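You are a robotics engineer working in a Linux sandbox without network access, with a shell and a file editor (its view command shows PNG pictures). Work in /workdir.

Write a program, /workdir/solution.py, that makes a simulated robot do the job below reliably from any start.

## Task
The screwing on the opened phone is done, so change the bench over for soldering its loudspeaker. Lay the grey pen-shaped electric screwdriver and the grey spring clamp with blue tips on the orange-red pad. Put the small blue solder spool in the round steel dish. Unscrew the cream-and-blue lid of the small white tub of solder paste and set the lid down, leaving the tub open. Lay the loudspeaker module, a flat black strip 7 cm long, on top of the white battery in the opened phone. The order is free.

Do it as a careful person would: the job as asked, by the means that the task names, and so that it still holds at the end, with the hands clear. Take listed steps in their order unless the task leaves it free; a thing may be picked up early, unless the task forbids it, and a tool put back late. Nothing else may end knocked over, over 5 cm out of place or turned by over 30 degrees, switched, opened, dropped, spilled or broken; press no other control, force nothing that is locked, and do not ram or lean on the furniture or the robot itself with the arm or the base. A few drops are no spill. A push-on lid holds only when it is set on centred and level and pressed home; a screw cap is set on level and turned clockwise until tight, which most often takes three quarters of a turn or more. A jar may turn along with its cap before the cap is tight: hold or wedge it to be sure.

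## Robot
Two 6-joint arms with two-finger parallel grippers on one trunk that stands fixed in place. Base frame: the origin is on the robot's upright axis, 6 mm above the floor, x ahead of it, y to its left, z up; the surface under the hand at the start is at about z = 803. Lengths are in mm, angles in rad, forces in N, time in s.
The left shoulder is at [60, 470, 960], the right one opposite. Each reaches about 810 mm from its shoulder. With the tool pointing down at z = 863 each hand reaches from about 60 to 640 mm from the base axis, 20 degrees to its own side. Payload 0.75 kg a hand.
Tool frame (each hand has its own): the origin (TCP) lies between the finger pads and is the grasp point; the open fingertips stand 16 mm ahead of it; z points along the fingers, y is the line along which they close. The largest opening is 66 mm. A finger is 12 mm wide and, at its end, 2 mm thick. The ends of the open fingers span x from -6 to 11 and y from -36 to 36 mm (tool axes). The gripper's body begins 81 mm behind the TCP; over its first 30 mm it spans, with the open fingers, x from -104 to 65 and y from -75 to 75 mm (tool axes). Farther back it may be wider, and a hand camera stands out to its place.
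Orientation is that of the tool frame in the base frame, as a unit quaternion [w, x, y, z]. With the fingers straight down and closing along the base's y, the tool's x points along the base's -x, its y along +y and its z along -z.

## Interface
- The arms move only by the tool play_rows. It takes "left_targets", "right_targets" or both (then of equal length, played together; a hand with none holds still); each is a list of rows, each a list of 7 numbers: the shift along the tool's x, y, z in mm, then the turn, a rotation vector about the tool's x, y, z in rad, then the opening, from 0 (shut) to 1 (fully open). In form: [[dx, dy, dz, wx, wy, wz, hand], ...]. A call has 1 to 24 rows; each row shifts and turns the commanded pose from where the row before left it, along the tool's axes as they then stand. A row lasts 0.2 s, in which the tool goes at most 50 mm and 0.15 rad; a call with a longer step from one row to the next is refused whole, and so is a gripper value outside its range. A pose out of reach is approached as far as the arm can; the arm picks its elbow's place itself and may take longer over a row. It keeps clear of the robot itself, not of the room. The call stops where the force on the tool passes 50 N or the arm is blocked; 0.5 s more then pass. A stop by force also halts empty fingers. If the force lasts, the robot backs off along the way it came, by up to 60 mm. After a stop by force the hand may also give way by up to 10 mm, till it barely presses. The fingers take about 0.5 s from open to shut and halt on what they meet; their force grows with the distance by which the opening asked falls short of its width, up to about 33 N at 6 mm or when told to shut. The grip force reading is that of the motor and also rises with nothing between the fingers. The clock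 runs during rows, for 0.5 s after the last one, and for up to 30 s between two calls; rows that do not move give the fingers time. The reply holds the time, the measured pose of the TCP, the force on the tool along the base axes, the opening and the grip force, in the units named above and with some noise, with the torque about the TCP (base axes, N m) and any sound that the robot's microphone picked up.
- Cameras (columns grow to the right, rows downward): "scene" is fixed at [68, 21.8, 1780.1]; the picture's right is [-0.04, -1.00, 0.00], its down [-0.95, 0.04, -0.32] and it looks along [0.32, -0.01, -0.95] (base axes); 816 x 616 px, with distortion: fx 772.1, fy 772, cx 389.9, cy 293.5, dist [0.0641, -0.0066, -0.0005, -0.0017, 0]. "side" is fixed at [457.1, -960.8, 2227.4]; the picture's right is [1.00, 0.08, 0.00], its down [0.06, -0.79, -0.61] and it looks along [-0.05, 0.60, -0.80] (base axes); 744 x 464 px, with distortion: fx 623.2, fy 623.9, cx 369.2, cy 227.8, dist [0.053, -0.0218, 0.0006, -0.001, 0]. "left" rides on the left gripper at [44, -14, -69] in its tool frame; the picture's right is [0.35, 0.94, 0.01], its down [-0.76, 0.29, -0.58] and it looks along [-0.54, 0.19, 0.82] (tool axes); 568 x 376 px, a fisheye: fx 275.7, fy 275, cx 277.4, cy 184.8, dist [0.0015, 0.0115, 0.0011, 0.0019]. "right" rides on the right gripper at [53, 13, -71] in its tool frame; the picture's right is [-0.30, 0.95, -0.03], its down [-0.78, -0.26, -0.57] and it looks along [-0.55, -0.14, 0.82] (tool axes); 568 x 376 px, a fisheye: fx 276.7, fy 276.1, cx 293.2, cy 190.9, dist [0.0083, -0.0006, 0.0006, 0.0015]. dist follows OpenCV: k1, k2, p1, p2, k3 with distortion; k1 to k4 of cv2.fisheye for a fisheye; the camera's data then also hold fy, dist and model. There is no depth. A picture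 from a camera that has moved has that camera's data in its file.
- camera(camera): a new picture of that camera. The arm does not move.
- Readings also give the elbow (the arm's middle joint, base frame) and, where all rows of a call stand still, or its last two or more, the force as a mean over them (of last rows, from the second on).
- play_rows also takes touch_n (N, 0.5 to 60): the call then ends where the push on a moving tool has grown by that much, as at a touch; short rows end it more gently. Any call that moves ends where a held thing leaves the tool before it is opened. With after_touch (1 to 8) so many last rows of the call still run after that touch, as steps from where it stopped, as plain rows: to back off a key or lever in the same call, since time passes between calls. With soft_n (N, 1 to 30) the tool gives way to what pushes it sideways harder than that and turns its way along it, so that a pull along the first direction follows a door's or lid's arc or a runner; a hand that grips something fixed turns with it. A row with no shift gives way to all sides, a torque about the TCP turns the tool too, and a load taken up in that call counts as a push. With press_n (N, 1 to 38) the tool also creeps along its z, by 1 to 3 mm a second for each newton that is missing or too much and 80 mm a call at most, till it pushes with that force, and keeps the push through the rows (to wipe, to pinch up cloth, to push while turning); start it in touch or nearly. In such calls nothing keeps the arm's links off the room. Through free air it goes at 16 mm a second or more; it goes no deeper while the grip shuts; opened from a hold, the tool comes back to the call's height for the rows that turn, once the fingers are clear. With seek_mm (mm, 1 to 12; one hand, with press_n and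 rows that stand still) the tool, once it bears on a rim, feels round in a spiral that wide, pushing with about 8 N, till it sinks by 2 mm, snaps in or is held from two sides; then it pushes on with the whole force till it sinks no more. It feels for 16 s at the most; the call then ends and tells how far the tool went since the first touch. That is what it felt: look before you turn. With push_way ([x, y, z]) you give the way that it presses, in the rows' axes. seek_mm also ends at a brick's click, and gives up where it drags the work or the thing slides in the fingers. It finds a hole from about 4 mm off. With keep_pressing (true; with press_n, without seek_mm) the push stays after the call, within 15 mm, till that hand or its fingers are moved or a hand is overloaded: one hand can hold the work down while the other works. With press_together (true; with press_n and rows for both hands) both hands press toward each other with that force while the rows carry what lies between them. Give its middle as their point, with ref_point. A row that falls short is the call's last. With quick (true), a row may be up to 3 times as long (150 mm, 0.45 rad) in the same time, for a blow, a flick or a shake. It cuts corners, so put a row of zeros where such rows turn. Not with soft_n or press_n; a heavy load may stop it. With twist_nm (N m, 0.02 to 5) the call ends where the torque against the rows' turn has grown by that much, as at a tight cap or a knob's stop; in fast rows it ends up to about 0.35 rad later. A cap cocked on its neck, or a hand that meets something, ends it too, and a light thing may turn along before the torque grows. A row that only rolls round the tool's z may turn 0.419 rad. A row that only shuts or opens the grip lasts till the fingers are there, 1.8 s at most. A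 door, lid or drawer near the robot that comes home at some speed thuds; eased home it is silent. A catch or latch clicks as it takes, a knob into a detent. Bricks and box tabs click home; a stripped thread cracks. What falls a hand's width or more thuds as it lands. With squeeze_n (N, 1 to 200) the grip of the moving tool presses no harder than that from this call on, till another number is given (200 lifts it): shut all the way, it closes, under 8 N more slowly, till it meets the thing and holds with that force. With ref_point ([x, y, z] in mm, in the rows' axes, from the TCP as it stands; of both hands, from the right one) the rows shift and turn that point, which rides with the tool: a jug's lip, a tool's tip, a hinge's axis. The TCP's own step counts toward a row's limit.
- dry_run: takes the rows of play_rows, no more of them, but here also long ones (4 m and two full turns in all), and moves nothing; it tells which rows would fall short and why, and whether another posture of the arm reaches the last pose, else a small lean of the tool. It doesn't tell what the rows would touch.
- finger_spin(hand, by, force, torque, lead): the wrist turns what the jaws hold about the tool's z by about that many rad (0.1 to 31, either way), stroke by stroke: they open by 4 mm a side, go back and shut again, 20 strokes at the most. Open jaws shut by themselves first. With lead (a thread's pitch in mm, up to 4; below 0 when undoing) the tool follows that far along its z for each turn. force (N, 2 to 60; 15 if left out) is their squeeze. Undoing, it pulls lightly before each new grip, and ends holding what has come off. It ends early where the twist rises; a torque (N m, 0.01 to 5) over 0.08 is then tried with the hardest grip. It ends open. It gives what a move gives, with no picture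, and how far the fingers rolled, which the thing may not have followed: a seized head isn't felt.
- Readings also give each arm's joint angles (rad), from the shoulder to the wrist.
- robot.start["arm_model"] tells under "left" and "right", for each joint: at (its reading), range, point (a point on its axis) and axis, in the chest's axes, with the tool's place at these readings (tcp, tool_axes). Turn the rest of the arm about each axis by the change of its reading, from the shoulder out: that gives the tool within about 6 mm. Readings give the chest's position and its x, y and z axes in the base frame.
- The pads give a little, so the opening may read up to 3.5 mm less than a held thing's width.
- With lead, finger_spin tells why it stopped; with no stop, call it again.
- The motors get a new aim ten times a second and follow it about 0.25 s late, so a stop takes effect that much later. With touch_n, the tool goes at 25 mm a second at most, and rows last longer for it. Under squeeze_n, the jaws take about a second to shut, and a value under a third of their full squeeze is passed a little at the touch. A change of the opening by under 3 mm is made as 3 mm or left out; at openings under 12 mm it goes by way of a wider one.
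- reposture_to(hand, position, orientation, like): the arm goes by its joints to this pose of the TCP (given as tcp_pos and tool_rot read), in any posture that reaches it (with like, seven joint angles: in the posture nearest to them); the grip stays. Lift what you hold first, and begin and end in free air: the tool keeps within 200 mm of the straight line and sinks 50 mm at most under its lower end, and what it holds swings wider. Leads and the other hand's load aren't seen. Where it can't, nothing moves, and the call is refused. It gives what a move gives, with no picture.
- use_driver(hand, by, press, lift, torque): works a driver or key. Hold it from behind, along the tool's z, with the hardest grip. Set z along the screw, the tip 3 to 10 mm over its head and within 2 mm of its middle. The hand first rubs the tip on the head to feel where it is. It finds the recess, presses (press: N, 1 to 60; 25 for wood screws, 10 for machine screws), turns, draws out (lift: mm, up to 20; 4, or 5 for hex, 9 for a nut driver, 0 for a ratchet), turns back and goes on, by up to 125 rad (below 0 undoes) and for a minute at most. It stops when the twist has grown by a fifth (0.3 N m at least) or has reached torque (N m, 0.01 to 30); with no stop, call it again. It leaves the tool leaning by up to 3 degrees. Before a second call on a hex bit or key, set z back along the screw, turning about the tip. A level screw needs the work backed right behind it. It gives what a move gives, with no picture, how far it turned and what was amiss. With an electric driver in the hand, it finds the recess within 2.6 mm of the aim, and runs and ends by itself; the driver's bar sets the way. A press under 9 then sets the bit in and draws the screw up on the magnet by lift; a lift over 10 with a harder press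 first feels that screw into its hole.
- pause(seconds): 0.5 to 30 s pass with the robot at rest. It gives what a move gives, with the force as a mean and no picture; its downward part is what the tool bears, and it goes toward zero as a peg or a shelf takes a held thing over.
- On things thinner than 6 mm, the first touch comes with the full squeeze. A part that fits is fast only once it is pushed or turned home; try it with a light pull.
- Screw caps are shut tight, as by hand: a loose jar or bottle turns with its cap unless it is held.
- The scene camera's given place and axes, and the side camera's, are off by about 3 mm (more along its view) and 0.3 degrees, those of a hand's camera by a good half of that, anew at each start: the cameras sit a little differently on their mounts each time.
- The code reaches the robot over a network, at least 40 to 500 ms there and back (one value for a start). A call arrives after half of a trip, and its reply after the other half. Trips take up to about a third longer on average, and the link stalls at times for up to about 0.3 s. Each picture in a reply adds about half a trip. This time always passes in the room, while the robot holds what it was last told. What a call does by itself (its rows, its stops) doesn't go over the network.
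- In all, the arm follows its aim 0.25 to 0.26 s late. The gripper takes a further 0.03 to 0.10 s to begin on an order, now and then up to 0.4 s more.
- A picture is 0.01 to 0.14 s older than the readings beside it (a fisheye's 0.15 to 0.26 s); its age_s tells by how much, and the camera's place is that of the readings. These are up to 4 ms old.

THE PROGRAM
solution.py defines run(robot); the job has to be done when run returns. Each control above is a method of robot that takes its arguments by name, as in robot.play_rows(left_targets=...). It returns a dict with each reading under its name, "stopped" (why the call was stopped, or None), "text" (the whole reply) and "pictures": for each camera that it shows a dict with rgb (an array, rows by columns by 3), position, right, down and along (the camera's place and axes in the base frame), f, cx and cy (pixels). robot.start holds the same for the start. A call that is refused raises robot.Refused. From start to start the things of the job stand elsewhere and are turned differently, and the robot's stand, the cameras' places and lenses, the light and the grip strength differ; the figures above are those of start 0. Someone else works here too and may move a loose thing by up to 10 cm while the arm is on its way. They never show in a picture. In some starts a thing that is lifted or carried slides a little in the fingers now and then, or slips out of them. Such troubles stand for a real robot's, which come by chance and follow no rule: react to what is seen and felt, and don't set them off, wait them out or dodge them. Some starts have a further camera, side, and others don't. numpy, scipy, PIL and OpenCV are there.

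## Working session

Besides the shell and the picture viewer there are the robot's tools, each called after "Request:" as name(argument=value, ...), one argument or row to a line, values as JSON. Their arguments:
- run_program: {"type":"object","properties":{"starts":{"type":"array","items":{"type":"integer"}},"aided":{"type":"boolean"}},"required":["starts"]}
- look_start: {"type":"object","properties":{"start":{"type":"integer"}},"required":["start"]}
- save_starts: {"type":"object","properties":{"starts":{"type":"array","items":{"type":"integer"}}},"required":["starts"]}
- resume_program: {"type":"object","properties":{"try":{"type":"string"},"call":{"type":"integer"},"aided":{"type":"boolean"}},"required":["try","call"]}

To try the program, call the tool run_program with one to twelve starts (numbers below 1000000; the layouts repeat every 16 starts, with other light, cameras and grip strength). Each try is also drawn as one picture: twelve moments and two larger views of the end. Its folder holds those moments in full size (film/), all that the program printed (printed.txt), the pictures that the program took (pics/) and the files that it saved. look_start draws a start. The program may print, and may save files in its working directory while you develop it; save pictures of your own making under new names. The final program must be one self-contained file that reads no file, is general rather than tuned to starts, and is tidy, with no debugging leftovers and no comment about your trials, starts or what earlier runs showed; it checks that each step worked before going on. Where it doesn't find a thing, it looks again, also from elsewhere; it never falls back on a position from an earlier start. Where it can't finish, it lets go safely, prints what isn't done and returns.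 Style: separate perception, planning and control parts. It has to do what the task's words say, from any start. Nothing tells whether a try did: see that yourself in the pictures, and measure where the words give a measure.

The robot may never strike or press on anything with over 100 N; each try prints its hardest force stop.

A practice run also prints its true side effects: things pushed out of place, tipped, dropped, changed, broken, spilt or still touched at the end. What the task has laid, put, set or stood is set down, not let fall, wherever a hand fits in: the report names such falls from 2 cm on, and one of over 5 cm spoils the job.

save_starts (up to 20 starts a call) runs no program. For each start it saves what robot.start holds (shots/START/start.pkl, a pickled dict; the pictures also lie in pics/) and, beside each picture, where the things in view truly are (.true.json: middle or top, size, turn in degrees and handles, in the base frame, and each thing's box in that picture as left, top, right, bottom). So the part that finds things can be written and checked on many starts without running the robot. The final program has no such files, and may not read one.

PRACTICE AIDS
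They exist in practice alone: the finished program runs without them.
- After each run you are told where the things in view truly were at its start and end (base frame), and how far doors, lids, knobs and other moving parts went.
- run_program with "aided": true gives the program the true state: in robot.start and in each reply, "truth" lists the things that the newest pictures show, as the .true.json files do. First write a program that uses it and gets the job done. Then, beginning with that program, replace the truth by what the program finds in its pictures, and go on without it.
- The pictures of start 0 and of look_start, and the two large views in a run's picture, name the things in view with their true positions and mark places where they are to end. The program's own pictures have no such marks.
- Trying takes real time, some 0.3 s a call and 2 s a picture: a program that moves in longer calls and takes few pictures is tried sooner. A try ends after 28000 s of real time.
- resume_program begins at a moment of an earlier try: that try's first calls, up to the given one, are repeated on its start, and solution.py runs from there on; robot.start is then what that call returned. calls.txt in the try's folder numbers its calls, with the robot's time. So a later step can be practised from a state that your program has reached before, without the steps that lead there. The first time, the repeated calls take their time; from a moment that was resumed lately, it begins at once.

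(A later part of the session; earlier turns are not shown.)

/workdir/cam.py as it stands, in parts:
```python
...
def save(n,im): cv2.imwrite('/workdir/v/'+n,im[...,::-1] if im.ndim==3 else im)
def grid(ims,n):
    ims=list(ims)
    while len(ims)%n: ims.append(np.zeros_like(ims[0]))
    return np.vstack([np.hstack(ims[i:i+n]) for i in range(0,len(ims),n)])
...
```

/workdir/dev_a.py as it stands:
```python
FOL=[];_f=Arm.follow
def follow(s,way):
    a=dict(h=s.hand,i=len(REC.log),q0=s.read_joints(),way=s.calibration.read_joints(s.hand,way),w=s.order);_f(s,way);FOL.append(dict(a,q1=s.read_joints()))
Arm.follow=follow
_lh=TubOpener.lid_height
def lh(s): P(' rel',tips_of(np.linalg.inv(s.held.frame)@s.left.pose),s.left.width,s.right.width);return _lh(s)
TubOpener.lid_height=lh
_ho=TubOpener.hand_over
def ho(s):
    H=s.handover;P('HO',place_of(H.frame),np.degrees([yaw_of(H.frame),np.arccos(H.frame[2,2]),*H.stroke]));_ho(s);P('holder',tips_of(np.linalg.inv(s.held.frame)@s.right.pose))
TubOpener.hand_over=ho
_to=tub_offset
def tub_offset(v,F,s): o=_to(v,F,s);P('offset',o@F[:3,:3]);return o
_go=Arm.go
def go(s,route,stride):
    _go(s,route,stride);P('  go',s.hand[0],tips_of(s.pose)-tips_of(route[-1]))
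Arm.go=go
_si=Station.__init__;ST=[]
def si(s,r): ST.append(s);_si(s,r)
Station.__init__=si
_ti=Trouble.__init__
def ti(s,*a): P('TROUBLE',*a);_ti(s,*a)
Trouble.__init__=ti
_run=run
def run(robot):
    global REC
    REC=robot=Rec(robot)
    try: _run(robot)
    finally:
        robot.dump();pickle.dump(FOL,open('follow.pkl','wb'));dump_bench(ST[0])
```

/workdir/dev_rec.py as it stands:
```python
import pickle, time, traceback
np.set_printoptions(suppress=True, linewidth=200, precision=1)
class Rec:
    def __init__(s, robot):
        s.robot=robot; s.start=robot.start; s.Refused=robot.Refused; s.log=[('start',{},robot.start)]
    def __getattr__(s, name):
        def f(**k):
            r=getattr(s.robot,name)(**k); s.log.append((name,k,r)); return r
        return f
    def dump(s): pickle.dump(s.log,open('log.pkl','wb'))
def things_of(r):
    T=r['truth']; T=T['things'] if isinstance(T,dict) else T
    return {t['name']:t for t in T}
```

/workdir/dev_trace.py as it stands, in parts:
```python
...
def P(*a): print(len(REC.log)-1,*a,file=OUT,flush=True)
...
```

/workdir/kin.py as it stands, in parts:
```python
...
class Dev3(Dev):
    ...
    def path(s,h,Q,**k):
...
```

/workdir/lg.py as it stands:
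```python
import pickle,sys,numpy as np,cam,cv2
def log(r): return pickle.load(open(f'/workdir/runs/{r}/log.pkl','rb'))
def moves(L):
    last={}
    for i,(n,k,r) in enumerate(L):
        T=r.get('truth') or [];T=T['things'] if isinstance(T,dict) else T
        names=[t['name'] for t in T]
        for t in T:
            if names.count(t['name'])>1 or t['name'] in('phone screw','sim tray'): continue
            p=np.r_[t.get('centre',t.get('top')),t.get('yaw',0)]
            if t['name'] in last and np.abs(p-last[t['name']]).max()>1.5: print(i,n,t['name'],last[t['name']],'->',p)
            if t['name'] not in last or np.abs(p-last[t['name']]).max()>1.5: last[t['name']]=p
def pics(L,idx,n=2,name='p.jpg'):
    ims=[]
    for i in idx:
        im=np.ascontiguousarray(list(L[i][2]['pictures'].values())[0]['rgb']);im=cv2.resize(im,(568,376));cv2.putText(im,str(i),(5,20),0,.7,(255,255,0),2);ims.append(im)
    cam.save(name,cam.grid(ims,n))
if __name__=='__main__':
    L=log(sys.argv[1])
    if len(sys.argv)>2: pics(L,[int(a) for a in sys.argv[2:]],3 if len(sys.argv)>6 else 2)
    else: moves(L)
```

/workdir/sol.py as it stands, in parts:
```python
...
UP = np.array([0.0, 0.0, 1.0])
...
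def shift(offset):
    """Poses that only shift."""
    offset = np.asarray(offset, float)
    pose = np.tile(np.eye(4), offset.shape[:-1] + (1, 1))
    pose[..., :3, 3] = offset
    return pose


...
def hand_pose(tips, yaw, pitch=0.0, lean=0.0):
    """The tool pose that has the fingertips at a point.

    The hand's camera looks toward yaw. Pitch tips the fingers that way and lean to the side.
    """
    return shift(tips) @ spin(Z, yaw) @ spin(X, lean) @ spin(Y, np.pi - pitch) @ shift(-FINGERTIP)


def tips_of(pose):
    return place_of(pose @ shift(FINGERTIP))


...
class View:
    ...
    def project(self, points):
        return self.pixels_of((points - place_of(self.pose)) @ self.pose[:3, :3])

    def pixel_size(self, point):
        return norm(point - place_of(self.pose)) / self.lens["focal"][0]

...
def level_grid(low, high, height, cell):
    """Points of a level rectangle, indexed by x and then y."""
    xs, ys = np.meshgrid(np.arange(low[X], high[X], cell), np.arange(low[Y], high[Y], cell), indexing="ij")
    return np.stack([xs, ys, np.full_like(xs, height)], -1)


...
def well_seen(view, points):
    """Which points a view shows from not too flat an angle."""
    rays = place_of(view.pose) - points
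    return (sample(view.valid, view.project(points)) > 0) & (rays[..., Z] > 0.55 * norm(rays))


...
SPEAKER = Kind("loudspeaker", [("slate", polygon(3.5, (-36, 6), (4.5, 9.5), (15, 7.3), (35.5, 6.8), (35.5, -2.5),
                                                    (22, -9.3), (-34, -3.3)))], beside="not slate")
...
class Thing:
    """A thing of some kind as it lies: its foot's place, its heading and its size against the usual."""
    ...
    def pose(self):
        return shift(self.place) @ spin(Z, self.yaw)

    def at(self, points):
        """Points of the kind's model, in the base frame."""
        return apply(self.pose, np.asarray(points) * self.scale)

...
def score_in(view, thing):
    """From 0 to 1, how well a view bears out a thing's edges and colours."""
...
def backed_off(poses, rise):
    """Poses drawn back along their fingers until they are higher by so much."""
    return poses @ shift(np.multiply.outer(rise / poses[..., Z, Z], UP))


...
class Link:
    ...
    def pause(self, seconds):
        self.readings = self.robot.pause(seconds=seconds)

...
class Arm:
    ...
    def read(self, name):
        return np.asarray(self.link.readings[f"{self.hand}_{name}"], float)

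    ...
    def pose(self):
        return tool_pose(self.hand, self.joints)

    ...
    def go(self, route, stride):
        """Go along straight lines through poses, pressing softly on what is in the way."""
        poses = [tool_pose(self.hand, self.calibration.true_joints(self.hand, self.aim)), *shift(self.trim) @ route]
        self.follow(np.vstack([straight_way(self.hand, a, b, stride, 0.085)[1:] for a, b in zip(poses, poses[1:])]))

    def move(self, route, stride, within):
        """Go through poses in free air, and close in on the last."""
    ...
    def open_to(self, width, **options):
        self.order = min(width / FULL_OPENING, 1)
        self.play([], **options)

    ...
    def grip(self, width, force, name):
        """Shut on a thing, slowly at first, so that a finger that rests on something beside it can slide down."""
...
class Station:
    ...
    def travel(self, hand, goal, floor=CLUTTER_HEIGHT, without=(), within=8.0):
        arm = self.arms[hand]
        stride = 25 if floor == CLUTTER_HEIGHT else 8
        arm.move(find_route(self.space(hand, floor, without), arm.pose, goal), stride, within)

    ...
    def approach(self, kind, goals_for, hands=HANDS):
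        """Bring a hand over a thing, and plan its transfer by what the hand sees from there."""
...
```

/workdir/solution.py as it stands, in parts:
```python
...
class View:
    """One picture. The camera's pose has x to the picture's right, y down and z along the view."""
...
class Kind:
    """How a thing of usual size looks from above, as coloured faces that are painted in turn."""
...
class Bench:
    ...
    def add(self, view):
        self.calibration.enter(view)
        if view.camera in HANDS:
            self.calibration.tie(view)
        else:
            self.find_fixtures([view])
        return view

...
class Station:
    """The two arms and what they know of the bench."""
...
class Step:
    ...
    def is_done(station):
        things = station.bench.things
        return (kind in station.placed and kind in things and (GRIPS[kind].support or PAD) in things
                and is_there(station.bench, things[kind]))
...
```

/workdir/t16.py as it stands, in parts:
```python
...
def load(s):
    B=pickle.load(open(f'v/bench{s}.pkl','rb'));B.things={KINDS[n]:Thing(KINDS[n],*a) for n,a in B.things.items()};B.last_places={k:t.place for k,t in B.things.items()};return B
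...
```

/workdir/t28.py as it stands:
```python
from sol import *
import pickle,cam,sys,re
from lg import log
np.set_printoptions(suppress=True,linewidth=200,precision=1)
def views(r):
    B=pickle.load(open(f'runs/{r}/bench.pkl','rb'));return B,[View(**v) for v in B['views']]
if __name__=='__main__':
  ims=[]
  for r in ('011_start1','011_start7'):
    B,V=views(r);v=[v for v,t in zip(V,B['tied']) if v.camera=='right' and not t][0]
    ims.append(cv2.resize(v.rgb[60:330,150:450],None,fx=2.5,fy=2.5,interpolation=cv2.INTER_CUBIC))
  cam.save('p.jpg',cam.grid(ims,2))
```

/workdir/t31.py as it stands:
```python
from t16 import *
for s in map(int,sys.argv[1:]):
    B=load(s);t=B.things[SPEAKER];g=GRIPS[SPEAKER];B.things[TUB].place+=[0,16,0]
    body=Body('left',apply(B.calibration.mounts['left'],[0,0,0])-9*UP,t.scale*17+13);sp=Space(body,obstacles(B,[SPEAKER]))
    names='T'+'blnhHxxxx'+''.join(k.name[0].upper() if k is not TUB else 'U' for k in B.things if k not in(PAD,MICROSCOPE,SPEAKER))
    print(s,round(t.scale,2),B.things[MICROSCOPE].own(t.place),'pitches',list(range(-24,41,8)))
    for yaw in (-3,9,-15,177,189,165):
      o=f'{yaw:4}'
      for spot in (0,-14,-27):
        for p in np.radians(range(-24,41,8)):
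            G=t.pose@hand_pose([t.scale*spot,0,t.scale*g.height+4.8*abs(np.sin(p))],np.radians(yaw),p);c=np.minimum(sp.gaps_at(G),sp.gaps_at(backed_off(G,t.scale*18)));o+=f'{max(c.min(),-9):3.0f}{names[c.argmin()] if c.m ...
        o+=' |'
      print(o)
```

View /workdir/start0/pics/000_scene.png

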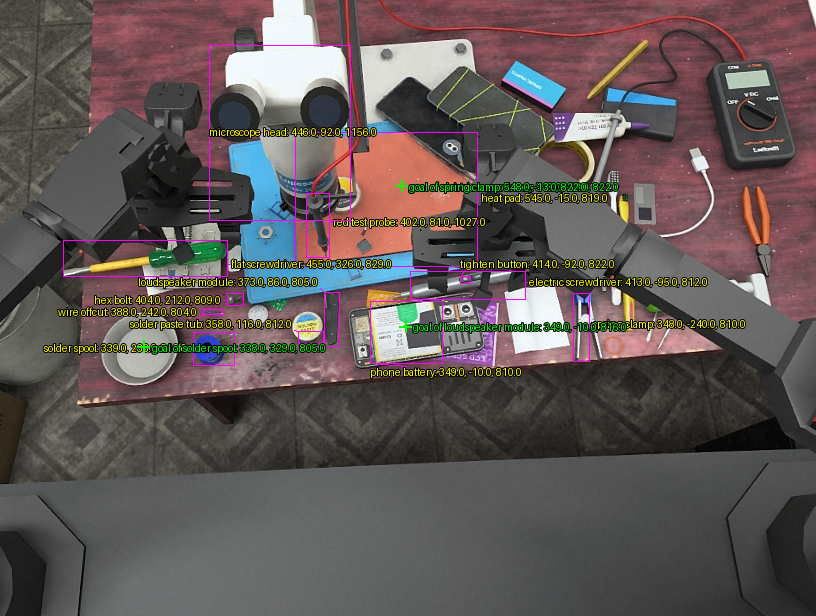

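```bash
cd /workdir && export OMP_NUM_THREADS=1 OPENBLAS_NUM_THREADS=1 && cat > t32.py <<'E'
from t28 import *
ims=[]
for r in sys.argv[1:]:
    B,V=views(r)
    L=log(r);T=[t for t in (L[0][2]['truth'] if not isinstance(L[0][2]['truth'],dict) else L[0][2]['truth']['things']) if 'louds' in t['name']]
    print(T)
    txt=open(f'runs/{r}/trace.txt').read()
    m=re.findall(r"locate loudspeaker \['l'\] \(array\(\[(.*?)\]\), (-?\d+), ([\d.]+)",txt)[0]
    t=Thing(SPEAKER,np.array([float(a) for a in m[0].split(',')]),np.radians(float(m[1])),float(m[2]))
    g=level_grid((-22,-48),(22,48),3,.16)[...,[1,0,2]]*[1,-1,1];g=t.at(g)
    vs=sorted(V,key=lambda v:-well_seen(v,g).mean()**3/v.pixel_size(t.place)*(score_in(v,t)>.3))
    for v in vs[:2]:
        im=cv2.remap(v.rgb,v.project(g).astype(np.float32),None,cv2.INTER_CUBIC);im=np.clip(im*1.5,0,255).astype(np.uint8);ims.append(im)
cam.save('p.jpg',cam.grid(ims,2))
E
python3 t32.py 012_start1 012_start7 012_start15
```

```text
[{'name': 'loudspeaker module', 'centre': [315.0, 100.0, 776.0], 'size': [70.0, 19.0, 4.0], 'yaw': -3.0, 'tilt': 0, 'foot_top_z': [774.0, 778.0]}]
[{'name': 'loudspeaker module', 'centre': [342.0, 107.0, 710.0], 'size': [64.0, 18.0, 3.0], 'yaw': 6.0, 'tilt': 0, 'foot_top_z': [709.0, 712.0]}]
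[{'name': 'loudspeaker module', 'centre': [302.0, 73.0, 750.0], 'size': [66.0, 18.0, 4.0], 'yaw': 2.0, 'tilt': 0, 'foot_top_z': [749.0, 752.0]}]
```

View /workdir/v/p.jpg

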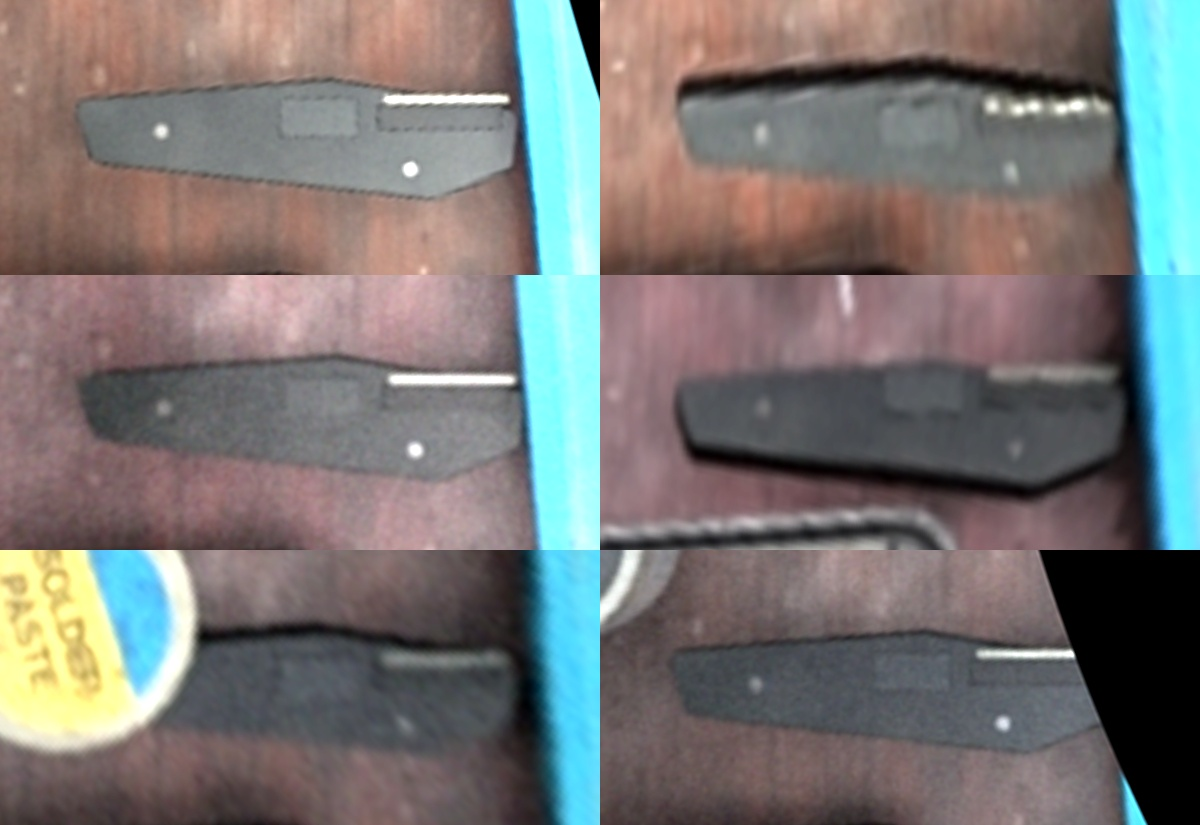

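```bash
cd /workdir && export OMP_NUM_THREADS=1 OPENBLAS_NUM_THREADS=1 && for r in 012_start7 012_start15 012_start2; do python3 lg.py $r | grep louds; grep -m1 "approach loud" -A12 runs/$r/trace.txt | grep -v "  go" | cut -c1-130; done; python3 t31.py 1 2 7 15
```

```text
183 play_rows loudspeaker module [342. 107. 710.   6.] -> [343. 109. 710.  13.]
184 play_rows loudspeaker module [343. 109. 710.  13.] -> [342. 110. 721.  14.]
185 play_rows loudspeaker module [342. 110. 721.  14.] -> [325.  23. 728. 103.]
188 play_rows loudspeaker module [325.  23. 728. 103.] -> [326.  21. 719. 103.]
177 approach loudspeaker left cost 112 [-19.4   0.   -2.3] yaw 9 pitch 4 goal [328.9  18.1 718.4]
180  move l 1 [326.2 100.7 723.1] miss [ 1.  -0.6 -1. ] 0.5 F [ -1.4   2.1 -10.1] w 23.0
181  move l 1 [326.8 101.6 708.9] miss [0.5 0.  0.7] 0.4 F [-7.  10.2  7. ] w 23.0
183  grip (np.float64(15.026904184755253), 12, 'loudspeaker') 11.8 12.1 [327.2 101.5 708.9]
184  move l 1 [327.2 103.2 722.8] miss [ 1.1  1.9 -2. ] 0.4 F [  8.9 -12.4 -11.2] w 11.8
184 take 
185  move l 2 [331.    0.4 730.2] miss [ 0.5  0.7 -1.6] 0.7 F [-11.6  24.2   4.4] w 11.8
187  add left [137.] h 709.1 [ 0.5  0.   0.1 -0.4 -0.8 -1.6] 1.7s
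184 play_rows loudspeaker module [302.  73. 750.   2.] -> [279. -13. 771. 104.]
187 play_rows loudspeaker module [279. -13. 771. 104.] -> [279. -12. 759. 102.]
175 approach loudspeaker left cost 126 [-15.   -0.   -2.5] yaw 9 pitch 4 goal [276.  -12.5 760.6]
178  move l 2 [286.4  73.2 765. ] miss [ 0.7 -0.1 -1.3] 0.3 F [-7.2 16.1  3.8] w 25.1
179  move l 1 [287.1  72.3 750.1] miss [ 0.3 -1.2  0.6] 0.4 F [ 0.6 -3.3  5.9] w 24.9
181  grip (np.float64(15.887652357630934), 12, 'loudspeaker') 13.1 11.4 [287.2  72.2 749.9]
183  move l 1 [287.3  71.9 766.8] miss [ 1.3 -0.   0. ] 0.5 F [-1.   3.2 -9.8] w 12.9
183 take 
184  move l 2 [279.4 -27.8 773.8] miss [ 2.2 -0.7  0.2] 0.6 F [-11.3  27.1   1.6] w 13.1
478 play_rows loudspeaker module [332.  34. 742.   3.] -> [333.  35. 742.  -1.]
479 play_rows loudspeaker module [333.  35. 742.  -1.] -> [363.  27. 742. -11.]
472 approach loudspeaker right cost 77 [0.  0.  0.2] yaw 165 pitch 40 goal [311.5 -54.2 753.2]
476  move r 1 [311.8  39.1 769.3] miss [0.4 0.  0.3] 0.4 F [ 3.1 16.4 -9.2] w 25.9
477  move r 1 [331.9  34.5 745.8] miss [1.  0.1 0.7] 0.3 F [ -7.1 -21.    7.3] w 25.9
479 TROUBLE the right hand missed the loudspeaker
481  move r 2 [314.9  49.6 791.8] miss [ 2.5 -0.7  0. ] 0.5 F [ -3.7 -24.8   3.1] w 10.1
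483  move r 1 [313.7  41.6 792.9] miss [ 1.1 -1.   1.2] 0.5 F [ 3.4 21.8 -7.5] w 65.8
485  add right [168.] h 743.8 [-0.7 -0.5 -0.4 -0.6  1.9  4.3] 4.4s
1 1.0 [-9.6 -2.4  0.3] pitches [-24, -16, -8, 0, 8, 16, 24, 32, 40]
  -3 -9b -9b -9h -9n -8n -9n -9h -7n  1T | -9b -9b -9h -9n -9n -9n -9n  5P -6T | -9b -9b -9h -9n -9n -9n -3n -6T -9T |
   9 -9b -9b -9b -9h -4n -9n -9h -9n  1P | -9b -9b -9h -3n -7n -9n -9n  3P -6T | -9b -9b -9h -0n -9n -9n -6n -4T -9T |
 -15 -9b -9b -9h -9n -9n -9h -9h -6n  3T | -9b -9b -9h -9n -9n -9n -9n  5n -6T | -9b -9b -9h -6n -9n -9n -5n -4T -9T |
 177  2T  4P  4n -9h -9h -9b -9b -9b -9b |  2T  5P  5P  2h -9h -9b -9b -9b -9b |  2T  6P  6P  5P -9h -9h -9b -9b -9b |
 189  2T  3P  3P -9h -9h -9b -9b -9l -9b |  2T  4P  4P  2h -9h -9b -9b -9b -9b |  2T  4P  5P  5P -9h -9b -9b -9b -9b |
 165  2T  5n  1n -9h -9h -9b -9b -9b -9b |  2T  7P  4n  1h -9h -9b -9b -9b -9b |  2T  7P  6P  5P -9h -9b -9b -9b -9b |
2 0.95 [-8.1 -4.  -0.9] pitches [-24, -16, -8, 0, 8, 16, 24, 32, 40]
  -3 -9b -9b -9b -9n -9n -9h -9h -9n  2P | -9b -9b -9h -9n -9h -9h -9h  2h  2T | -9b -9b -9h -9n -9h -9h -5n  0T -9T |
   9 -9b -9b -9b -9n -7h -9h -9h -9n -1P | -9b -9b -9h -7n -6h -9n -9n -1h -0P | -9b -9b -9h -1n -9n -9h -9n  1P -7T |
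 -15 -9b -9b -9b -9n -9n -9h -9h -8n  5P | -9b -9b -9h -8n -9h -9h -9n  0h  3T | -9b -9b -9h -4n -9n -9h -9n  1T -9T |
 177 -9T -4T  2n -9h -9h -9b -9b -9J -9J | -9T -9T  3P  1h -9h -9b -9b -9b -9J | -9T -9T  1T  3P -9h -9b -9b -9b -9J |
 189 -9T -3T  3P -9h -9h -9b -9b -9b -9J | -9T -9T  3P  1h -9h -9b -9b -9b -9b | -9T -9T  1T  3P -9h -9b -9b -9b -9l |
 165 -9T -2T -0n -9h -9b -9b -9b -9J -9J | -9T -9T  1n  2h -9h -9b -9b -9J -9J | -9T -9T  1T  3P -9h -9b -9b -9J -9J |
7 0.89 [-11.2  -2.6  -0. ] pitches [-24, -16, -8, 0, 8, 16, 24, 32, 40]
  -3 -9b -9b -9b -9n -9h -9h -9h -9h  3P | -9b -9b -9h -9h -9h -9h -9h  0h -4T | -9b -9b -9h -9h -9h -9h -8h  5P -9T |
   9 -9b -9b -9b -9n -8b -9h -9h -9h  0P | -9b -9b -9h -6n -7h -9n -9n -2h  1P | -9b -9b -9h -3h -9h -9h -9h  2P -7T |
 -15 -9b -9b -9b -9n -9h -9h -9h -9h  0S | -9b -9b -9h -9h -9h -9h -9h -0h -6T | -9b -9b -9h -7h -9h -9h -9h  8P -9T |
 177 -9T  2n -1n -9h -9h -9b -9b -9b -9b | -9T -9T -0n  2h -9h -9b -9b -9b -9b | -9T -9T -4T  2n -9h -9b -9b -9b -9b |
 189 -9T  3P  4P -9h -9h -9b -9b -9b -9b | -9T -8T  4P  1h -9h -9b -9b -9b -9b | -9T -9T -3T  5P -9h -9b -9b -9b -9b |
 165 -9T -2n -5n -9h -9h -9b -9b -9b -9J | -9T -9T -6n -1n -9h -9b -9b -9b -9J | -9T -9T -4T -5n -9h -9b -9b -9b -9J |
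15 0.94 [-11.3  -2.8  -0.1] pitches [-24, -16, -8, 0, 8, 16, 24, 32, 40]
  -3 -9b -9b -9b -9n -9h -9h -9h -9T -9T | -9b -9b -9h -9n -9h -9n -9T -9T -9T | -9b -9b -9h -9n -9n -9h -9T -9T -9T |
   9 -9b -9b -9b -9n -4h -9h -9h -9T -9T | -9b -9b -9h -4n -6h -9n -9n -9T -9T | -9b -9b -9h  0n -9n -9n -9T -9T -9T |
 -15 -9b -9b -9b -9n -9n -9h -9h -9T -9T | -9b -9b -9h -9n -9h -9n -9n -9T -9T | -9b -9b -9h -6n -9n -9n -9T -9T -9T |
 177 -9T -6T  4P -8h -9h -9b -9b -9b -9b | -9T -6T  5P  3h -9h -9b -9b -9b -9b | -9T -6T  5P  5P -9h -9b -9b -9b -9b |
 189 -9T -6T  4P -8h -9h -9b -9b -9b -9b | -9T -6T  4P  3h -9h -9b -9b -9b -9b | -9T -6T  4P  5P -9h -9b -9b -9b -9l |
 165 -9T -6T  1n -8h -9h -9b -9b -9b -9b | -9T -6T  1n  3h -9h -9b -9b -9b -9b | -9T -6T  6P  5P -9h -9b -9b -9b -9b |
```

```bash
cd /workdir && cat src/c_calibration.py; ls runs/012_start1; cat build.py mock.py
```

```text
# =============================================================================
# Perception: where the cameras and hands truly are, from landmarks on the bench
# =============================================================================

BENCH_AREA = ((190.0, -560.0), (780.0, 560.0))
TINY = 1e-5  # the step for numerical slopes
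USUAL_RELIEF = 8.0  # how high things stand on the bench, on average
PATCH = 10  # half the width of a landmark's patch, in cells
# The likely size of each unknown error.
ARM_ERRORS = np.array([0.015, 0.015, 0.015, 0.05, 0.05, 0.05,  # the joints' offsets
                       0.01, 0.01, 0.01, 0.01,  # their sag under the arm's weight
                       0.4, 0.4, 0.4, 0.003, 0.003, 0.003])  # the camera's mount
FIXED_CAMERA_ERRORS = np.array([2.5, 2.5, 5, 0.004, 0.004, 0.004])
SINGLE_VIEW_ERRORS = np.array([0.4, 0.4, 0.4, 0.002, 0.002, 0.002])


def well_seen(view, points):
    """Which points a view shows from not too flat an angle."""
    rays = place_of(view.pose) - points
    return (sample(view.valid, view.project(points)) > 0) & (rays[..., Z] > 0.55 * norm(rays))


def landmarks_of(view, height):
    """Points of a level, spread evenly over a view's picture."""
    grid = level_grid(*BENCH_AREA, height, 3.0)
    points = grid[well_seen(view, grid)]
    if not len(points):
        return points
    squares = view.project(points) / 14
    order = np.argsort(norm(squares - np.round(squares)))
    return points[order][np.unique(np.round(squares[order]), axis=0, return_index=True)[1]]


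def texture(view, grid):
    """The fine detail of a view from above, and where a whole patch of it is seen."""
    pixels = view.project(grid)
    colours = np.log(sample(blurred(view.rgb, view.blur_for(grid)), pixels) + 12)
    seen = sample(view.valid, pixels).astype(np.float32)
    mean = blurred(colours * seen[..., None], 3.5) / (blurred(seen, 3.5)[..., None] + 1e-6)
    return blurred((colours - mean) * seen[..., None], 0.8), cv2.blur(seen, (2 * PATCH + 1,) * 2) > 0.9


def match_patch(patch, window):
    """A patch's offset from a window's middle and how unsure that is, in cells; or None."""
    fit = cv2.matchTemplate(window, patch, cv2.TM_CCORR_NORMED)
    a, b = np.unravel_index(fit.argmax(), fit.shape)
    if fit[a, b] < 0.62 or min(a, b) == 0 or max(a, b) == len(fit) - 1:
        return None
    top = fit[a - 1:a + 2, b - 1:b + 2].astype(float)
    skew = (top[0, 0] + top[2, 2] - top[0, 2] - top[2, 0]) / 4
    bend = -np.array([[top[:, 1] @ [1, -2, 1], skew], [skew, top[1] @ [1, -2, 1]]])
    sharpness = np.linalg.eigvalsh(bend)[0]
    if sharpness < 0.035:
        return None
    peak = [a, b] + np.linalg.solve(bend, [top[2, 1] - top[0, 1], top[1, 2] - top[1, 0]]) / 2
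    return peak - len(fit) // 2, 0.1 + 0.3 * np.sqrt(abs(1 - top[1, 1]) / sharpness)


def match_views(view, other, landmarks, height, coarseness, reach):
    """Find a view's landmarks in another, within reach cells of where a level puts them.

    A row holds the landmark's number, its ray in each camera's axes, the doubt in mm and the contrast.
    """
    rays = landmarks - place_of(view.pose)
    points = landmarks + rays * (height - landmarks[:, Z:]) / rays[:, Z:]
    shared = np.flatnonzero(well_seen(other, points))
    if len(shared) < 12:
        return np.zeros((0, 9))
    area, border = points[shared], PATCH + reach + 1
    cell = np.percentile(np.maximum(view.pixel_size(area), other.pixel_size(area)), 40)
    cell *= coarseness * (1.1 if other.camera in HANDS else 0.7)
    grid = level_grid(area.min(0) - (border + 2) * cell, area.max(0) + (border + 2) * cell, height, cell)
    (one, one_whole), (two, two_whole) = texture(view, grid), texture(other, grid)
    rows = []
    for number, (i, j) in zip(shared, np.round((area - grid[0, 0])[:, :2] / cell).astype(int)):
        patch = one[i - PATCH:i + PATCH + 1, j - PATCH:j + PATCH + 1]
        found = one_whole[i, j] and two_whole[i, j] and match_patch(
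            patch, two[i - border:i + border + 1, j - border:j + border + 1])
        if found:
            one_whole[i - 5:i + 6, j - 5:j + 6] = False
            rows.append([number, *points[number], *(points[number] + cell * np.r_[found[0], 0]),
                         cell * found[1], patch.std()])
    rows = np.reshape(rows, (-1, 9))
    rows[:, 1:4] = apply(np.linalg.inv(view.pose), rows[:, 1:4])
    rows[:, 4:7] = apply(np.linalg.inv(other.pose), rows[:, 4:7])
    return rows


def level_hits(poses, rays, heights):
    """Where rays, each from its camera pose, come to a height."""
    ways = np.einsum("nij,nj->ni", poses[:, :3, :3], rays)
    return (place_of(poses) + ways * ((heights - poses[:, Z, 3]) / ways[:, Z])[:, None])[:, :2]


def lowest_level(heights, guess):
    """The lowest height at which many points lie."""
    levels = guess + np.arange(-40, 40, 0.1)
    crowd = np.exp(-0.5 * (heights - levels[:, None])**2).sum(1)
    return levels[np.argmax((crowd >= 0.4 * crowd.max()) & (crowd == ndimage.maximum_filter1d(crowd, 61)))]


def finger_shift(views, mount):
    """How far a hand's camera sits from its given place, from the outline of the open fingers."""
    grey = np.mean([np.log(view.rgb.mean(-1) + 8) for view in views], 0).astype(np.float32)

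    def outline(moved):
        pixels, normals = [], []
        for side, corners in zip((1, -1), finger_corners(np.mean([view.opening for view in views]))):
            for a, b, start, end in FINGER_OUTLINE:
                points = corners[a] + np.linspace(start, end, 8)[:, None] * (corners[b] - corners[a])
                pixels.append(views[0].pixels_of(apply(np.linalg.inv(mount), points - moved)))
                along = np.gradient(pixels[-1], axis=0)
                normals.append(along[:, ::-1] * [-side, side] / norm(along)[:, None])
        return np.vstack(pixels), np.vstack(normals)

    moved, across = np.zeros(3), np.arange(-14, 14.1, 0.25)
    for _ in range(3):
        pixels, normals = outline(moved)
        rise = ndimage.gaussian_filter1d(sample(grey, pixels[:, None] + across[:, None] * normals[:, None]), 3, order=1)
        edges = pixels + across[rise.argmax(1), None] * normals
        moved = least_squares(lambda by: np.r_[((outline(by)[0] - edges) * normals).sum(1), by / 6], moved, loss="soft_l1").x
    return moved


def overhangs(hand, joints):
    """How far out from the shoulder the hand's weight and the elbow are."""
    weight = place_of(tool_pose(hand, joints) @ shift(-140 * UP)) - shoulder_of(hand)
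    return norm(weight[..., :2]), UPPER_ARM[X] * np.cos(joints[..., 1]) + UPPER_ARM[Z] * np.sin(joints[..., 1])


def joint_errors(hand, joints, errors):
    """By how much the true joint angles differ from the read ones."""
    forearm, wrist, tool = arm_frames(hand, joints)
    reach, elbow = overhangs(hand, joints)
    hanging = np.cross(tool[..., :3, Z], -UP)
    loads = np.stack([reach / 400 - 1, (reach - elbow) / 300 - 1, -SIDE[hand] * (hanging * forearm[..., :3, X]).sum(-1),
                      (hanging * wrist[..., :3, Y]).sum(-1)], -1)
    return errors[:6] + (loads * errors[6:10]) @ np.eye(6)[1:5]


class Bundle:
    """All sightings of landmarks as flat arrays. Each has two rays, which should meet at its height."""

    def __init__(self, views, landmarks, matches):
        self.views = views
        self.firsts = dict(zip(landmarks, np.cumsum([0, *map(len, landmarks.values())])))
        self.heights = np.concatenate([points[:, Z] for points in landmarks.values()])
        self.rows = np.vstack([*matches.values()])
        self.marks = np.concatenate([self.firsts[pair[0]] + rows[:, 0] for pair, rows in matches.items()]).astype(int)
        self.pairs = np.repeat([[*map(views.index, pair)] for pair in matches], [*map(len, matches.values())], 0)
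        self.doubts = self.rows[:, 7]
        self.plain = np.bincount(self.marks, self.rows[:, 8] < 0.06, len(self.heights)) > 0

    def gaps(self, step=np.zeros(13)):
        """How far the rays lie apart, after a step in both cameras' poses and in the height."""
        poses, heights = np.array([view.pose for view in self.views]), self.heights[self.marks] + step[12]
        return (level_hits((poses @ from_step(step[:6]))[self.pairs[:, 0]], self.rows[:, 1:4], heights)
                - level_hits((poses @ from_step(step[6:12]))[self.pairs[:, 1]], self.rows[:, 4:7], heights))

    def equations(self, tolerance):
        """Normal equations in the views' poses, the bench's height and the landmarks' heights."""
        gaps, allowed = self.gaps(), tolerance * self.doubts[:, None]
        weights = 1 / (1 + (norm(gaps)[:, None] / allowed / 2)**2) / allowed
        slopes = np.stack([(self.gaps(step) - gaps) * weights / TINY for step in TINY * np.eye(13)], -1)
        size = 6 * len(self.views) + 1
        columns = np.repeat(np.c_[(6 * self.pairs[..., None] + np.arange(6)).reshape(-1, 12), size + self.marks], 2, 0)
        jacobian = sparse.csr_matrix((slopes.ravel(), columns.ravel(), np.arange(0, columns.size + 1, 13)),
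                                     (gaps.size, size + len(self.heights)))
        return jacobian.T @ jacobian, -jacobian.T @ (gaps * weights).ravel()


class Calibration:
    """The true poses of cameras and hands, and the bench's height, fitted to all views so far."""

    def __init__(self):
        self.height = None
        self.views, self.mounts = [], {}
        self.matches = {}  # by pair of views
        self.landmarks = {}  # by view
        self.likely = {hand: ARM_ERRORS for hand in HANDS}  # by camera and by view, as are the errors
        self.errors = {hand: 0 * ARM_ERRORS for hand in HANDS}
        self.agreeing = np.zeros(0)  # by view, how many of its sightings fit

    def true_joints(self, hand, read):
        return read + joint_errors(hand, read, self.errors[hand])

    def read_joints(self, hand, true):
        return true - joint_errors(hand, true - self.errors[hand][:6], self.errors[hand])

    def pose_of(self, view, shared, own):
        if view.camera not in HANDS:
            return view.given @ from_step(shared)
        tool = tool_pose(view.camera, view.joints + joint_errors(view.camera, view.joints, shared))
        return tool @ shift(FINGERTIP) @ from_step(shared[10:] + own) @ shift(-FINGERTIP) @ self.mounts[view.camera]

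    def enter(self, view):
        """Give a view its pose, as far as that is known without looking at it."""
        self.views.append(view)
        for key, likely in ((view.camera, FIXED_CAMERA_ERRORS), (view, SINGLE_VIEW_ERRORS)):
            self.likely.setdefault(key, likely)
            self.errors.setdefault(key, 0 * likely)
        if view.camera in HANDS:
            self.find_mount(view.camera)
            for corners in finger_corners(view.opening):
                view.hide(apply(np.linalg.inv(self.mounts[view.camera]), corners))
        view.pose = self.pose_of(view, self.errors[view.camera], self.errors[view])

    def find_mount(self, hand):
        views = [view for view in self.views if view.camera == hand]
        given = np.array([np.linalg.inv(tool_pose(hand, view.joints)) @ view.given for view in views])
        mount = given[0] @ from_step(step_between(given[0], given).mean(0))
        for view in views:
            view.joints = joints_for(hand, view.given @ np.linalg.inv(mount))
        wide = [view for view in views if view.opening > FULL_OPENING - 1]
        self.mounts[hand] = shift(finger_shift(wide, mount)) @ mount if wide else mount

    def tie(self, view):
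        """Match a hand's view with the earlier ones that share most with it, and fit everything anew."""
        landmarks = landmarks_of(view, self.height + 5)
        if len(landmarks) < 12:
            return
        fixed = {other.camera: other for other in self.views[::-1] if other.camera not in HANDS}
        moving = sorted(self.landmarks, key=lambda other: -np.sum(
            well_seen(other, landmarks) * np.minimum(view.pixel_size(landmarks) / other.pixel_size(landmarks), 1)))
        earlier = sum(other.camera == view.camera for other in moving)
        for coarseness, reach in ((2, 26), (2, 10), (1, 5))[(earlier > 0) + (earlier > 2):]:
            landmarks = self.landmarks[view] = landmarks_of(view, self.height + 5)
            for other in [*fixed.values(), *moving[:4]]:
                rows = np.vstack([match_views(view, other, landmarks, self.height + above, coarseness, reach)
                                  for above in ((0, 11) if coarseness == 1 else (5,))])
                rows = rows[np.argsort(rows[:, 7])]
                self.matches[view, other] = rows[np.unique(rows[:, 0], return_index=True)[1]]
            self.adjust([coarseness * reach, reach, 3, 2, 1.5, 1.5, 1.5, 1.5])

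    def place_views(self, errors):
        """Take all errors from one vector, and set the views' poses by them."""
        self.errors = dict(zip(self.errors, np.split(errors, np.cumsum([*map(len, self.errors.values())]))))
        for view in self.views:
            view.pose = self.pose_of(view, self.errors[view.camera], self.errors[view])

    def pose_slopes(self):
        """How each view's pose changes with each of the errors."""
        rows = []
        for view in self.views:
            errors = np.r_[self.errors[view.camera], self.errors[view]]
            poses = np.array([self.pose_of(view, each[:-6], each[-6:]) for each in errors + TINY * np.eye(len(errors))])
            slopes = step_between(view.pose, poses).T / TINY
            blocks = {view.camera: slopes[:, :-6], view: slopes[:, -6:]}
            rows.append([blocks.get(key, np.zeros((6, len(each)))) for key, each in self.errors.items()])
        return np.block(rows)

    def adjust(self, tolerances):
        """Bundle adjustment: Gauss-Newton steps in the errors, the bench's height and the landmarks' heights."""
        bundle = Bundle(self.views, self.landmarks, self.matches)
        if len(bundle.rows) < 10:
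            return
        likely, errors = np.concatenate([*self.likely.values(), [30]]), np.concatenate([*self.errors.values()])
        self.place_views(errors)
        chain = sparse.block_diag([self.pose_slopes(), [[1]]]).toarray()
        size = len(chain)
        over_bench = sparse.hstack([sparse.csr_matrix((len(bundle.heights), size - 1)),
                                    -np.ones((len(bundle.heights), 1)), sparse.eye(len(bundle.heights))])
        for tolerance in tolerances:
            normal, pull = bundle.equations(tolerance)
            bare = bundle.plain & (normal.diagonal()[size:] * tolerance**2 > 1)
            weights = np.full(len(bare), (15.0 * len(self.landmarks))**-2)
            if tolerance < 2 and bare.sum() > 40:
                self.height = lowest_level(bundle.heights[bare], self.height)
                weights += 3 * bare * np.clip(1 - ((bundle.heights - self.height) / 2.5)**2, 0, 1)**2
            normal = (normal + over_bench.T @ sparse.diags(weights) @ over_bench).tocsr()
            pull -= over_bench.T @ (weights * (bundle.heights - self.height))
            link, inverse = normal[:size, size:], sparse.diags(1 / normal.diagonal()[size:])
            reduced = (normal[:size, :size] - link @ inverse @ link.T).toarray()
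            step = np.linalg.solve(chain.T @ reduced @ chain + np.diag(likely**-2),
                                   chain.T @ (pull[:size] - link @ inverse @ pull[size:]) - np.r_[errors, 0] / likely**2)
            bundle.heights += inverse @ (pull[size:] - link.T @ (chain @ step))
            self.height, errors = self.height + step[-1], errors + step[:-1]
            self.place_views(errors)
        for view, landmarks in self.landmarks.items():
            landmarks[:, Z] = bundle.heights[bundle.firsts[view]:][:len(landmarks)]
        self.agreeing = np.bincount(bundle.pairs[:, 0], norm(bundle.gaps()) < 2 * bundle.doubts, len(self.views))


def rough_height(fixed, moving):
    """The level at which the hands' views agree best with a fixed view."""
    def agreement(view, height):
        rows = match_views(view, fixed, landmarks_of(view, height), height, 2, 26)
        if len(rows) < 5:
            return 0, 0
        fit, inliers = cv2.estimateAffinePartial2D(*(apply(each.pose, rays)[:, :2].astype(np.float32) for each, rays in (
            (view, rows[:, 1:4]), (fixed, rows[:, 4:7]))), ransacReprojThreshold=6)
        near, far = view.pose[Z, 3] - height, fixed.pose[Z, 3] - height
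        ratio = norm(fit[:, 0])
        return inliers.sum(), height + (1 - ratio) / (1 / near - ratio / far)

    votes = np.array([agreement(view, height) for view in moving for height in range(680, 860, 30)])
    if votes[:, 0].max() < 12:
        raise Trouble("the hands' cameras and the scene camera show nothing in common")
    return np.average(votes[:, 1], weights=votes[:, 0]**2) - USUAL_RELIEF
bench.pkl
calls.txt
film
film.png
follow.pkl
log.pkl
pics
printed.txt
solution.py
trace.txt
import sys,glob
parts=[open(f).read().strip('\n') for f in sorted(glob.glob('/workdir/src/*.py'))]
open('/workdir/sol.py','w').write('\n\n\n'.join(parts)+'\n')
open('/workdir/solution.py','w').write('\n\n\n'.join(parts+[open(f).read() for f in sys.argv[1:]])+'\n')
compile(open('/workdir/solution.py').read(),'solution.py','exec')
# ideal robot + fake perception: exercises planning and the job's logic offline
from t16 import *
import sol,traceback,io,contextlib
class Mock:
    Refused=KeyError
    def __init__(s): s.T={h:rest_pose(h) for h in HANDS};s.w={h:66. for h in HANDS};s.n=s.rows=0;s.obj=0;s.start=s.read()
    def read(s):
        r=dict(text='',stopped=None,pictures={h:dict(position=[0,0,0]) for h in HANDS})
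        for h in HANDS: r.update({h+'_tcp_pos':place_of(s.T[h]),h+'_joint angles':np.insert(joints_for(h,s.T[h]),2,0),h+'_force':np.zeros(3),h+'_gripper_width':s.w[h]})
        return r
    def pause(s,**k): return s.read()
    def camera(s,camera): return dict(pictures={camera:None})
def station(B):
    R=Mock();S=Station.__new__(Station);S.link=Link(R);S.bench=B;S.carried={};S.placed=set();C=Calibration()
    S.arms={h:Arm(S.link,h,C) for h in HANDS};S.worst={}
    for h,a in S.arms.items():
        a.camera=apply(B.calibration.mounts[h],[0,0,0])-9*UP
        def follow(way,a=a):
            a.aim=way[-1];R.T[a.hand]=tool_pose(a.hand,way[-1]);R.n+=1;R.rows+=len(way);S.link.readings=R.read()
            g=S.space(a.hand,None).gaps(way).min(0)
            for k,v in (('trunk',g[0]),('scope',g[1:10].min())): S.worst[k]=min(S.worst.get(k,99),round(v))
        def open_to(w,a=a,**k): a.order=w/66;R.w[a.hand]=w or R.obj;S.link.readings=R.read()
        def grip(w,f,n,a=a): R.obj=w-2;a.open_to(0)
        a.follow,a.open_to,a.grip,a.view_of=follow,open_to,grip,lambda p:None
    S.look=lambda h:None;S.recognise=lambda k,v:B.things[k];B.calibration.enter=lambda v:None
    sol.tub_offset=lambda *a:np.zeros(3);S.view_from=lambda h:None
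    tk=S.take
    def take(p):
        L=np.linalg.inv(p.thing.pose)@p.grasp;S.worst['last']=(p.hand,round(tips_of(L)[0]),round(np.degrees(yaw_of(L))),round(np.degrees(np.arcsin(L[0,2]))),round(p.cost));return tk(p)
    S.take=take
    return S,R
def job(s):
    B=load(s);S,R=station(B);o=f'{s}:'
    for st in STEPS:
        t=time.time()
        try: st.do(S);o+=f' {st.is_done(S)} {time.time()-t:.0f}s'
        except Trouble as e: o+=f' [{e} '+' '.join(f'{f.name}:{f.lineno}' for f in traceback.extract_tb(e.__traceback__)[2:])+']';[S.free(h) for h in HANDS]
    [S.rest(h) for h in HANDS];print(o,R.n,R.rows,S.worst,flush=True)
if __name__=='__main__':
    from multiprocessing import Pool
    with Pool(2) as P: P.map(job,[int(a) if a.isdigit() else a for a in sys.argv[1:]] or S)
```

```bash
cd /workdir && export OMP_NUM_THREADS=1 OPENBLAS_NUM_THREADS=1 && cat > dev_snap.py <<'E'
class _Pk(pickle.Pickler):
    def persistent_id(s,o):
        if isinstance(o,Kind): return ('K',[k for k,v in globals().items() if v is o][0])
        if isinstance(o,Rec): return ('R',0)
        if isinstance(o,type) and globals().get(o.__name__) is o and o.__module__==Kind.__module__: return ('K',o.__name__)
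class _Un(pickle.Unpickler):
    def persistent_load(s,p): return globals()[p[1]] if p[0]=='K' else globals().get('REC')
View.__getstate__=lambda s:{k:v for k,v in s.__dict__.items() if k!='shades'}
SNAPPED=set()
def snap(S):
    n=len(REC.log)-1
    if n not in SNAPPED and len(SNAPPED)<9:
        SNAPPED.add(n)
        with open(f'st_{n}.pkl','wb') as f: _Pk(f).dump(S.__dict__)
def unsnap(path):
    S=Station.__new__(Station);S.__dict__=_Un(open(path,'rb')).load();return S
_wt=work_through
def work_through(S,step):
    if not step.is_done(S): snap(S);P('STEP',step.words)
    _wt(S,step)
def resume_from(path):
    def init(s,r): ST.append(s);s.__dict__=unsnap(path).__dict__
    Station.__init__=init;Station.survey=lambda s:None
E
cat > mk.sh <<'E'
# mk.sh : dev build;  mk.sh RUN CALL [extra.py] : dev build that resumes from runs/RUN/st_CALL.pkl
cd /workdir
if [ -n "$1" ]; then echo "resume_from('/workdir/runs/$1/st_$2.pkl')" > v/res.py; R=v/res.py; fi
python3 build.py dev_rec.py dev_trace.py dev_a.py dev_snap.py $R $3 && cp solution.py dev.py
E
cat > replay.py <<'E'
# replay a logged run through the present dev build (cwd v/rp_RUN); stops where the calls differ
import sys,os,pickle,numpy as np
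r=sys.argv[1];end=int(sys.argv[2]);L=pickle.load(open(f'/workdir/runs/{r}/log.pkl','rb'));os.makedirs(f'/workdir/v/rp_{r}',exist_ok=True);os.chdir(f'/workdir/v/rp_{r}');sys.path.insert(0,'/workdir')
import dev
class R:
    Refused=KeyError;start=L[0][2];i=0
    def __getattr__(s,n):
        def f(**k):
            s.i+=1;m,a,rep=L[s.i]
            if s.i>end or m!=n or any(np.shape(k[x])!=np.shape(a.get(x)) or np.abs(np.subtract(k[x],a[x])).max()>.3 for x in k if 'targets' in x): print('stop at',s.i);os._exit(0)
            return rep
        return f
dev.run(R())
E
sh mk.sh; (python3 replay.py 012_start1 165 & python3 replay.py 012_start7 200; wait); ls v/rp_*
```

```text
v/rp_012_start1:
st_158.pkl
st_40.pkl
st_58.pkl
st_75.pkl
st_94.pkl
trace.txt

v/rp_012_start7:
st_174.pkl
st_40.pkl
st_62.pkl
st_81.pkl
st_99.pkl
trace.txt
```

```bash
cd /workdir && mv v/rp_012_start1/st_* runs/012_start1/ && mv v/rp_012_start7/st_* runs/012_start7/ && cat > exp1.py <<'E'
def trials(S,TR):
    B=S.bench;plan=S.approach(SPEAKER,battery_goals);arm=S.arms[plan.hand];t=plan.thing
    def tr():
        T=things_of(S.link.readings)['loudspeaker module'];return np.r_[T['centre'],T['yaw'],T['tilt']]
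    t0=tr();print('truth',t0,'believed',t.place,np.degrees(t.yaw))
    for spot,yaw,pitch,h,F in TR:
        a=tr();th=replace(t,place=t.place+(a-t0)[:3]*[1,1,0],yaw=t.yaw+np.radians((a-t0)[3]));p=np.radians(pitch)
        G=th.pose@hand_pose([spot*t.scale,0,h+4.8*abs(np.sin(p))],np.radians(yaw),p);L=backed_off(G,12)
        arm.open_to(26);S.travel(plan.hand,L,None,[SPEAKER],2);arm.move([G],6,6)
        def st(n):
            R=np.linalg.inv(th.pose)@arm.pose;print('  ',n,tips_of(R)-4.8*abs(np.sin(p))*UP,'lean',round(np.degrees(R[2,1]),1),'w',arm.width,arm.read('grip_force'),'d',tr()-a)
        print(spot,yaw,pitch,h,F);st('down')
        with suppress(Trouble): arm.grip(17*t.scale,F,'x')
        st('shut')
        if arm.width<5: return
        arm.go([shift(8*UP)@G],3);S.link.pause(2);st('up');arm.go([G],3);arm.open_to(26);arm.go([L],5)
def _run(robot): trials(Station(robot),TR)
TR=[(-20,179,0,-3,12),(-16,179,-4,-3,12),(-14,179,-8,-3,12),(-14,179,-12,-3,12),(10,175,-20,-3,12),(-14,179,-16,-3,12)]
E
sh mk.sh 012_start1 158 exp1.py
```

```text
(no output)
```

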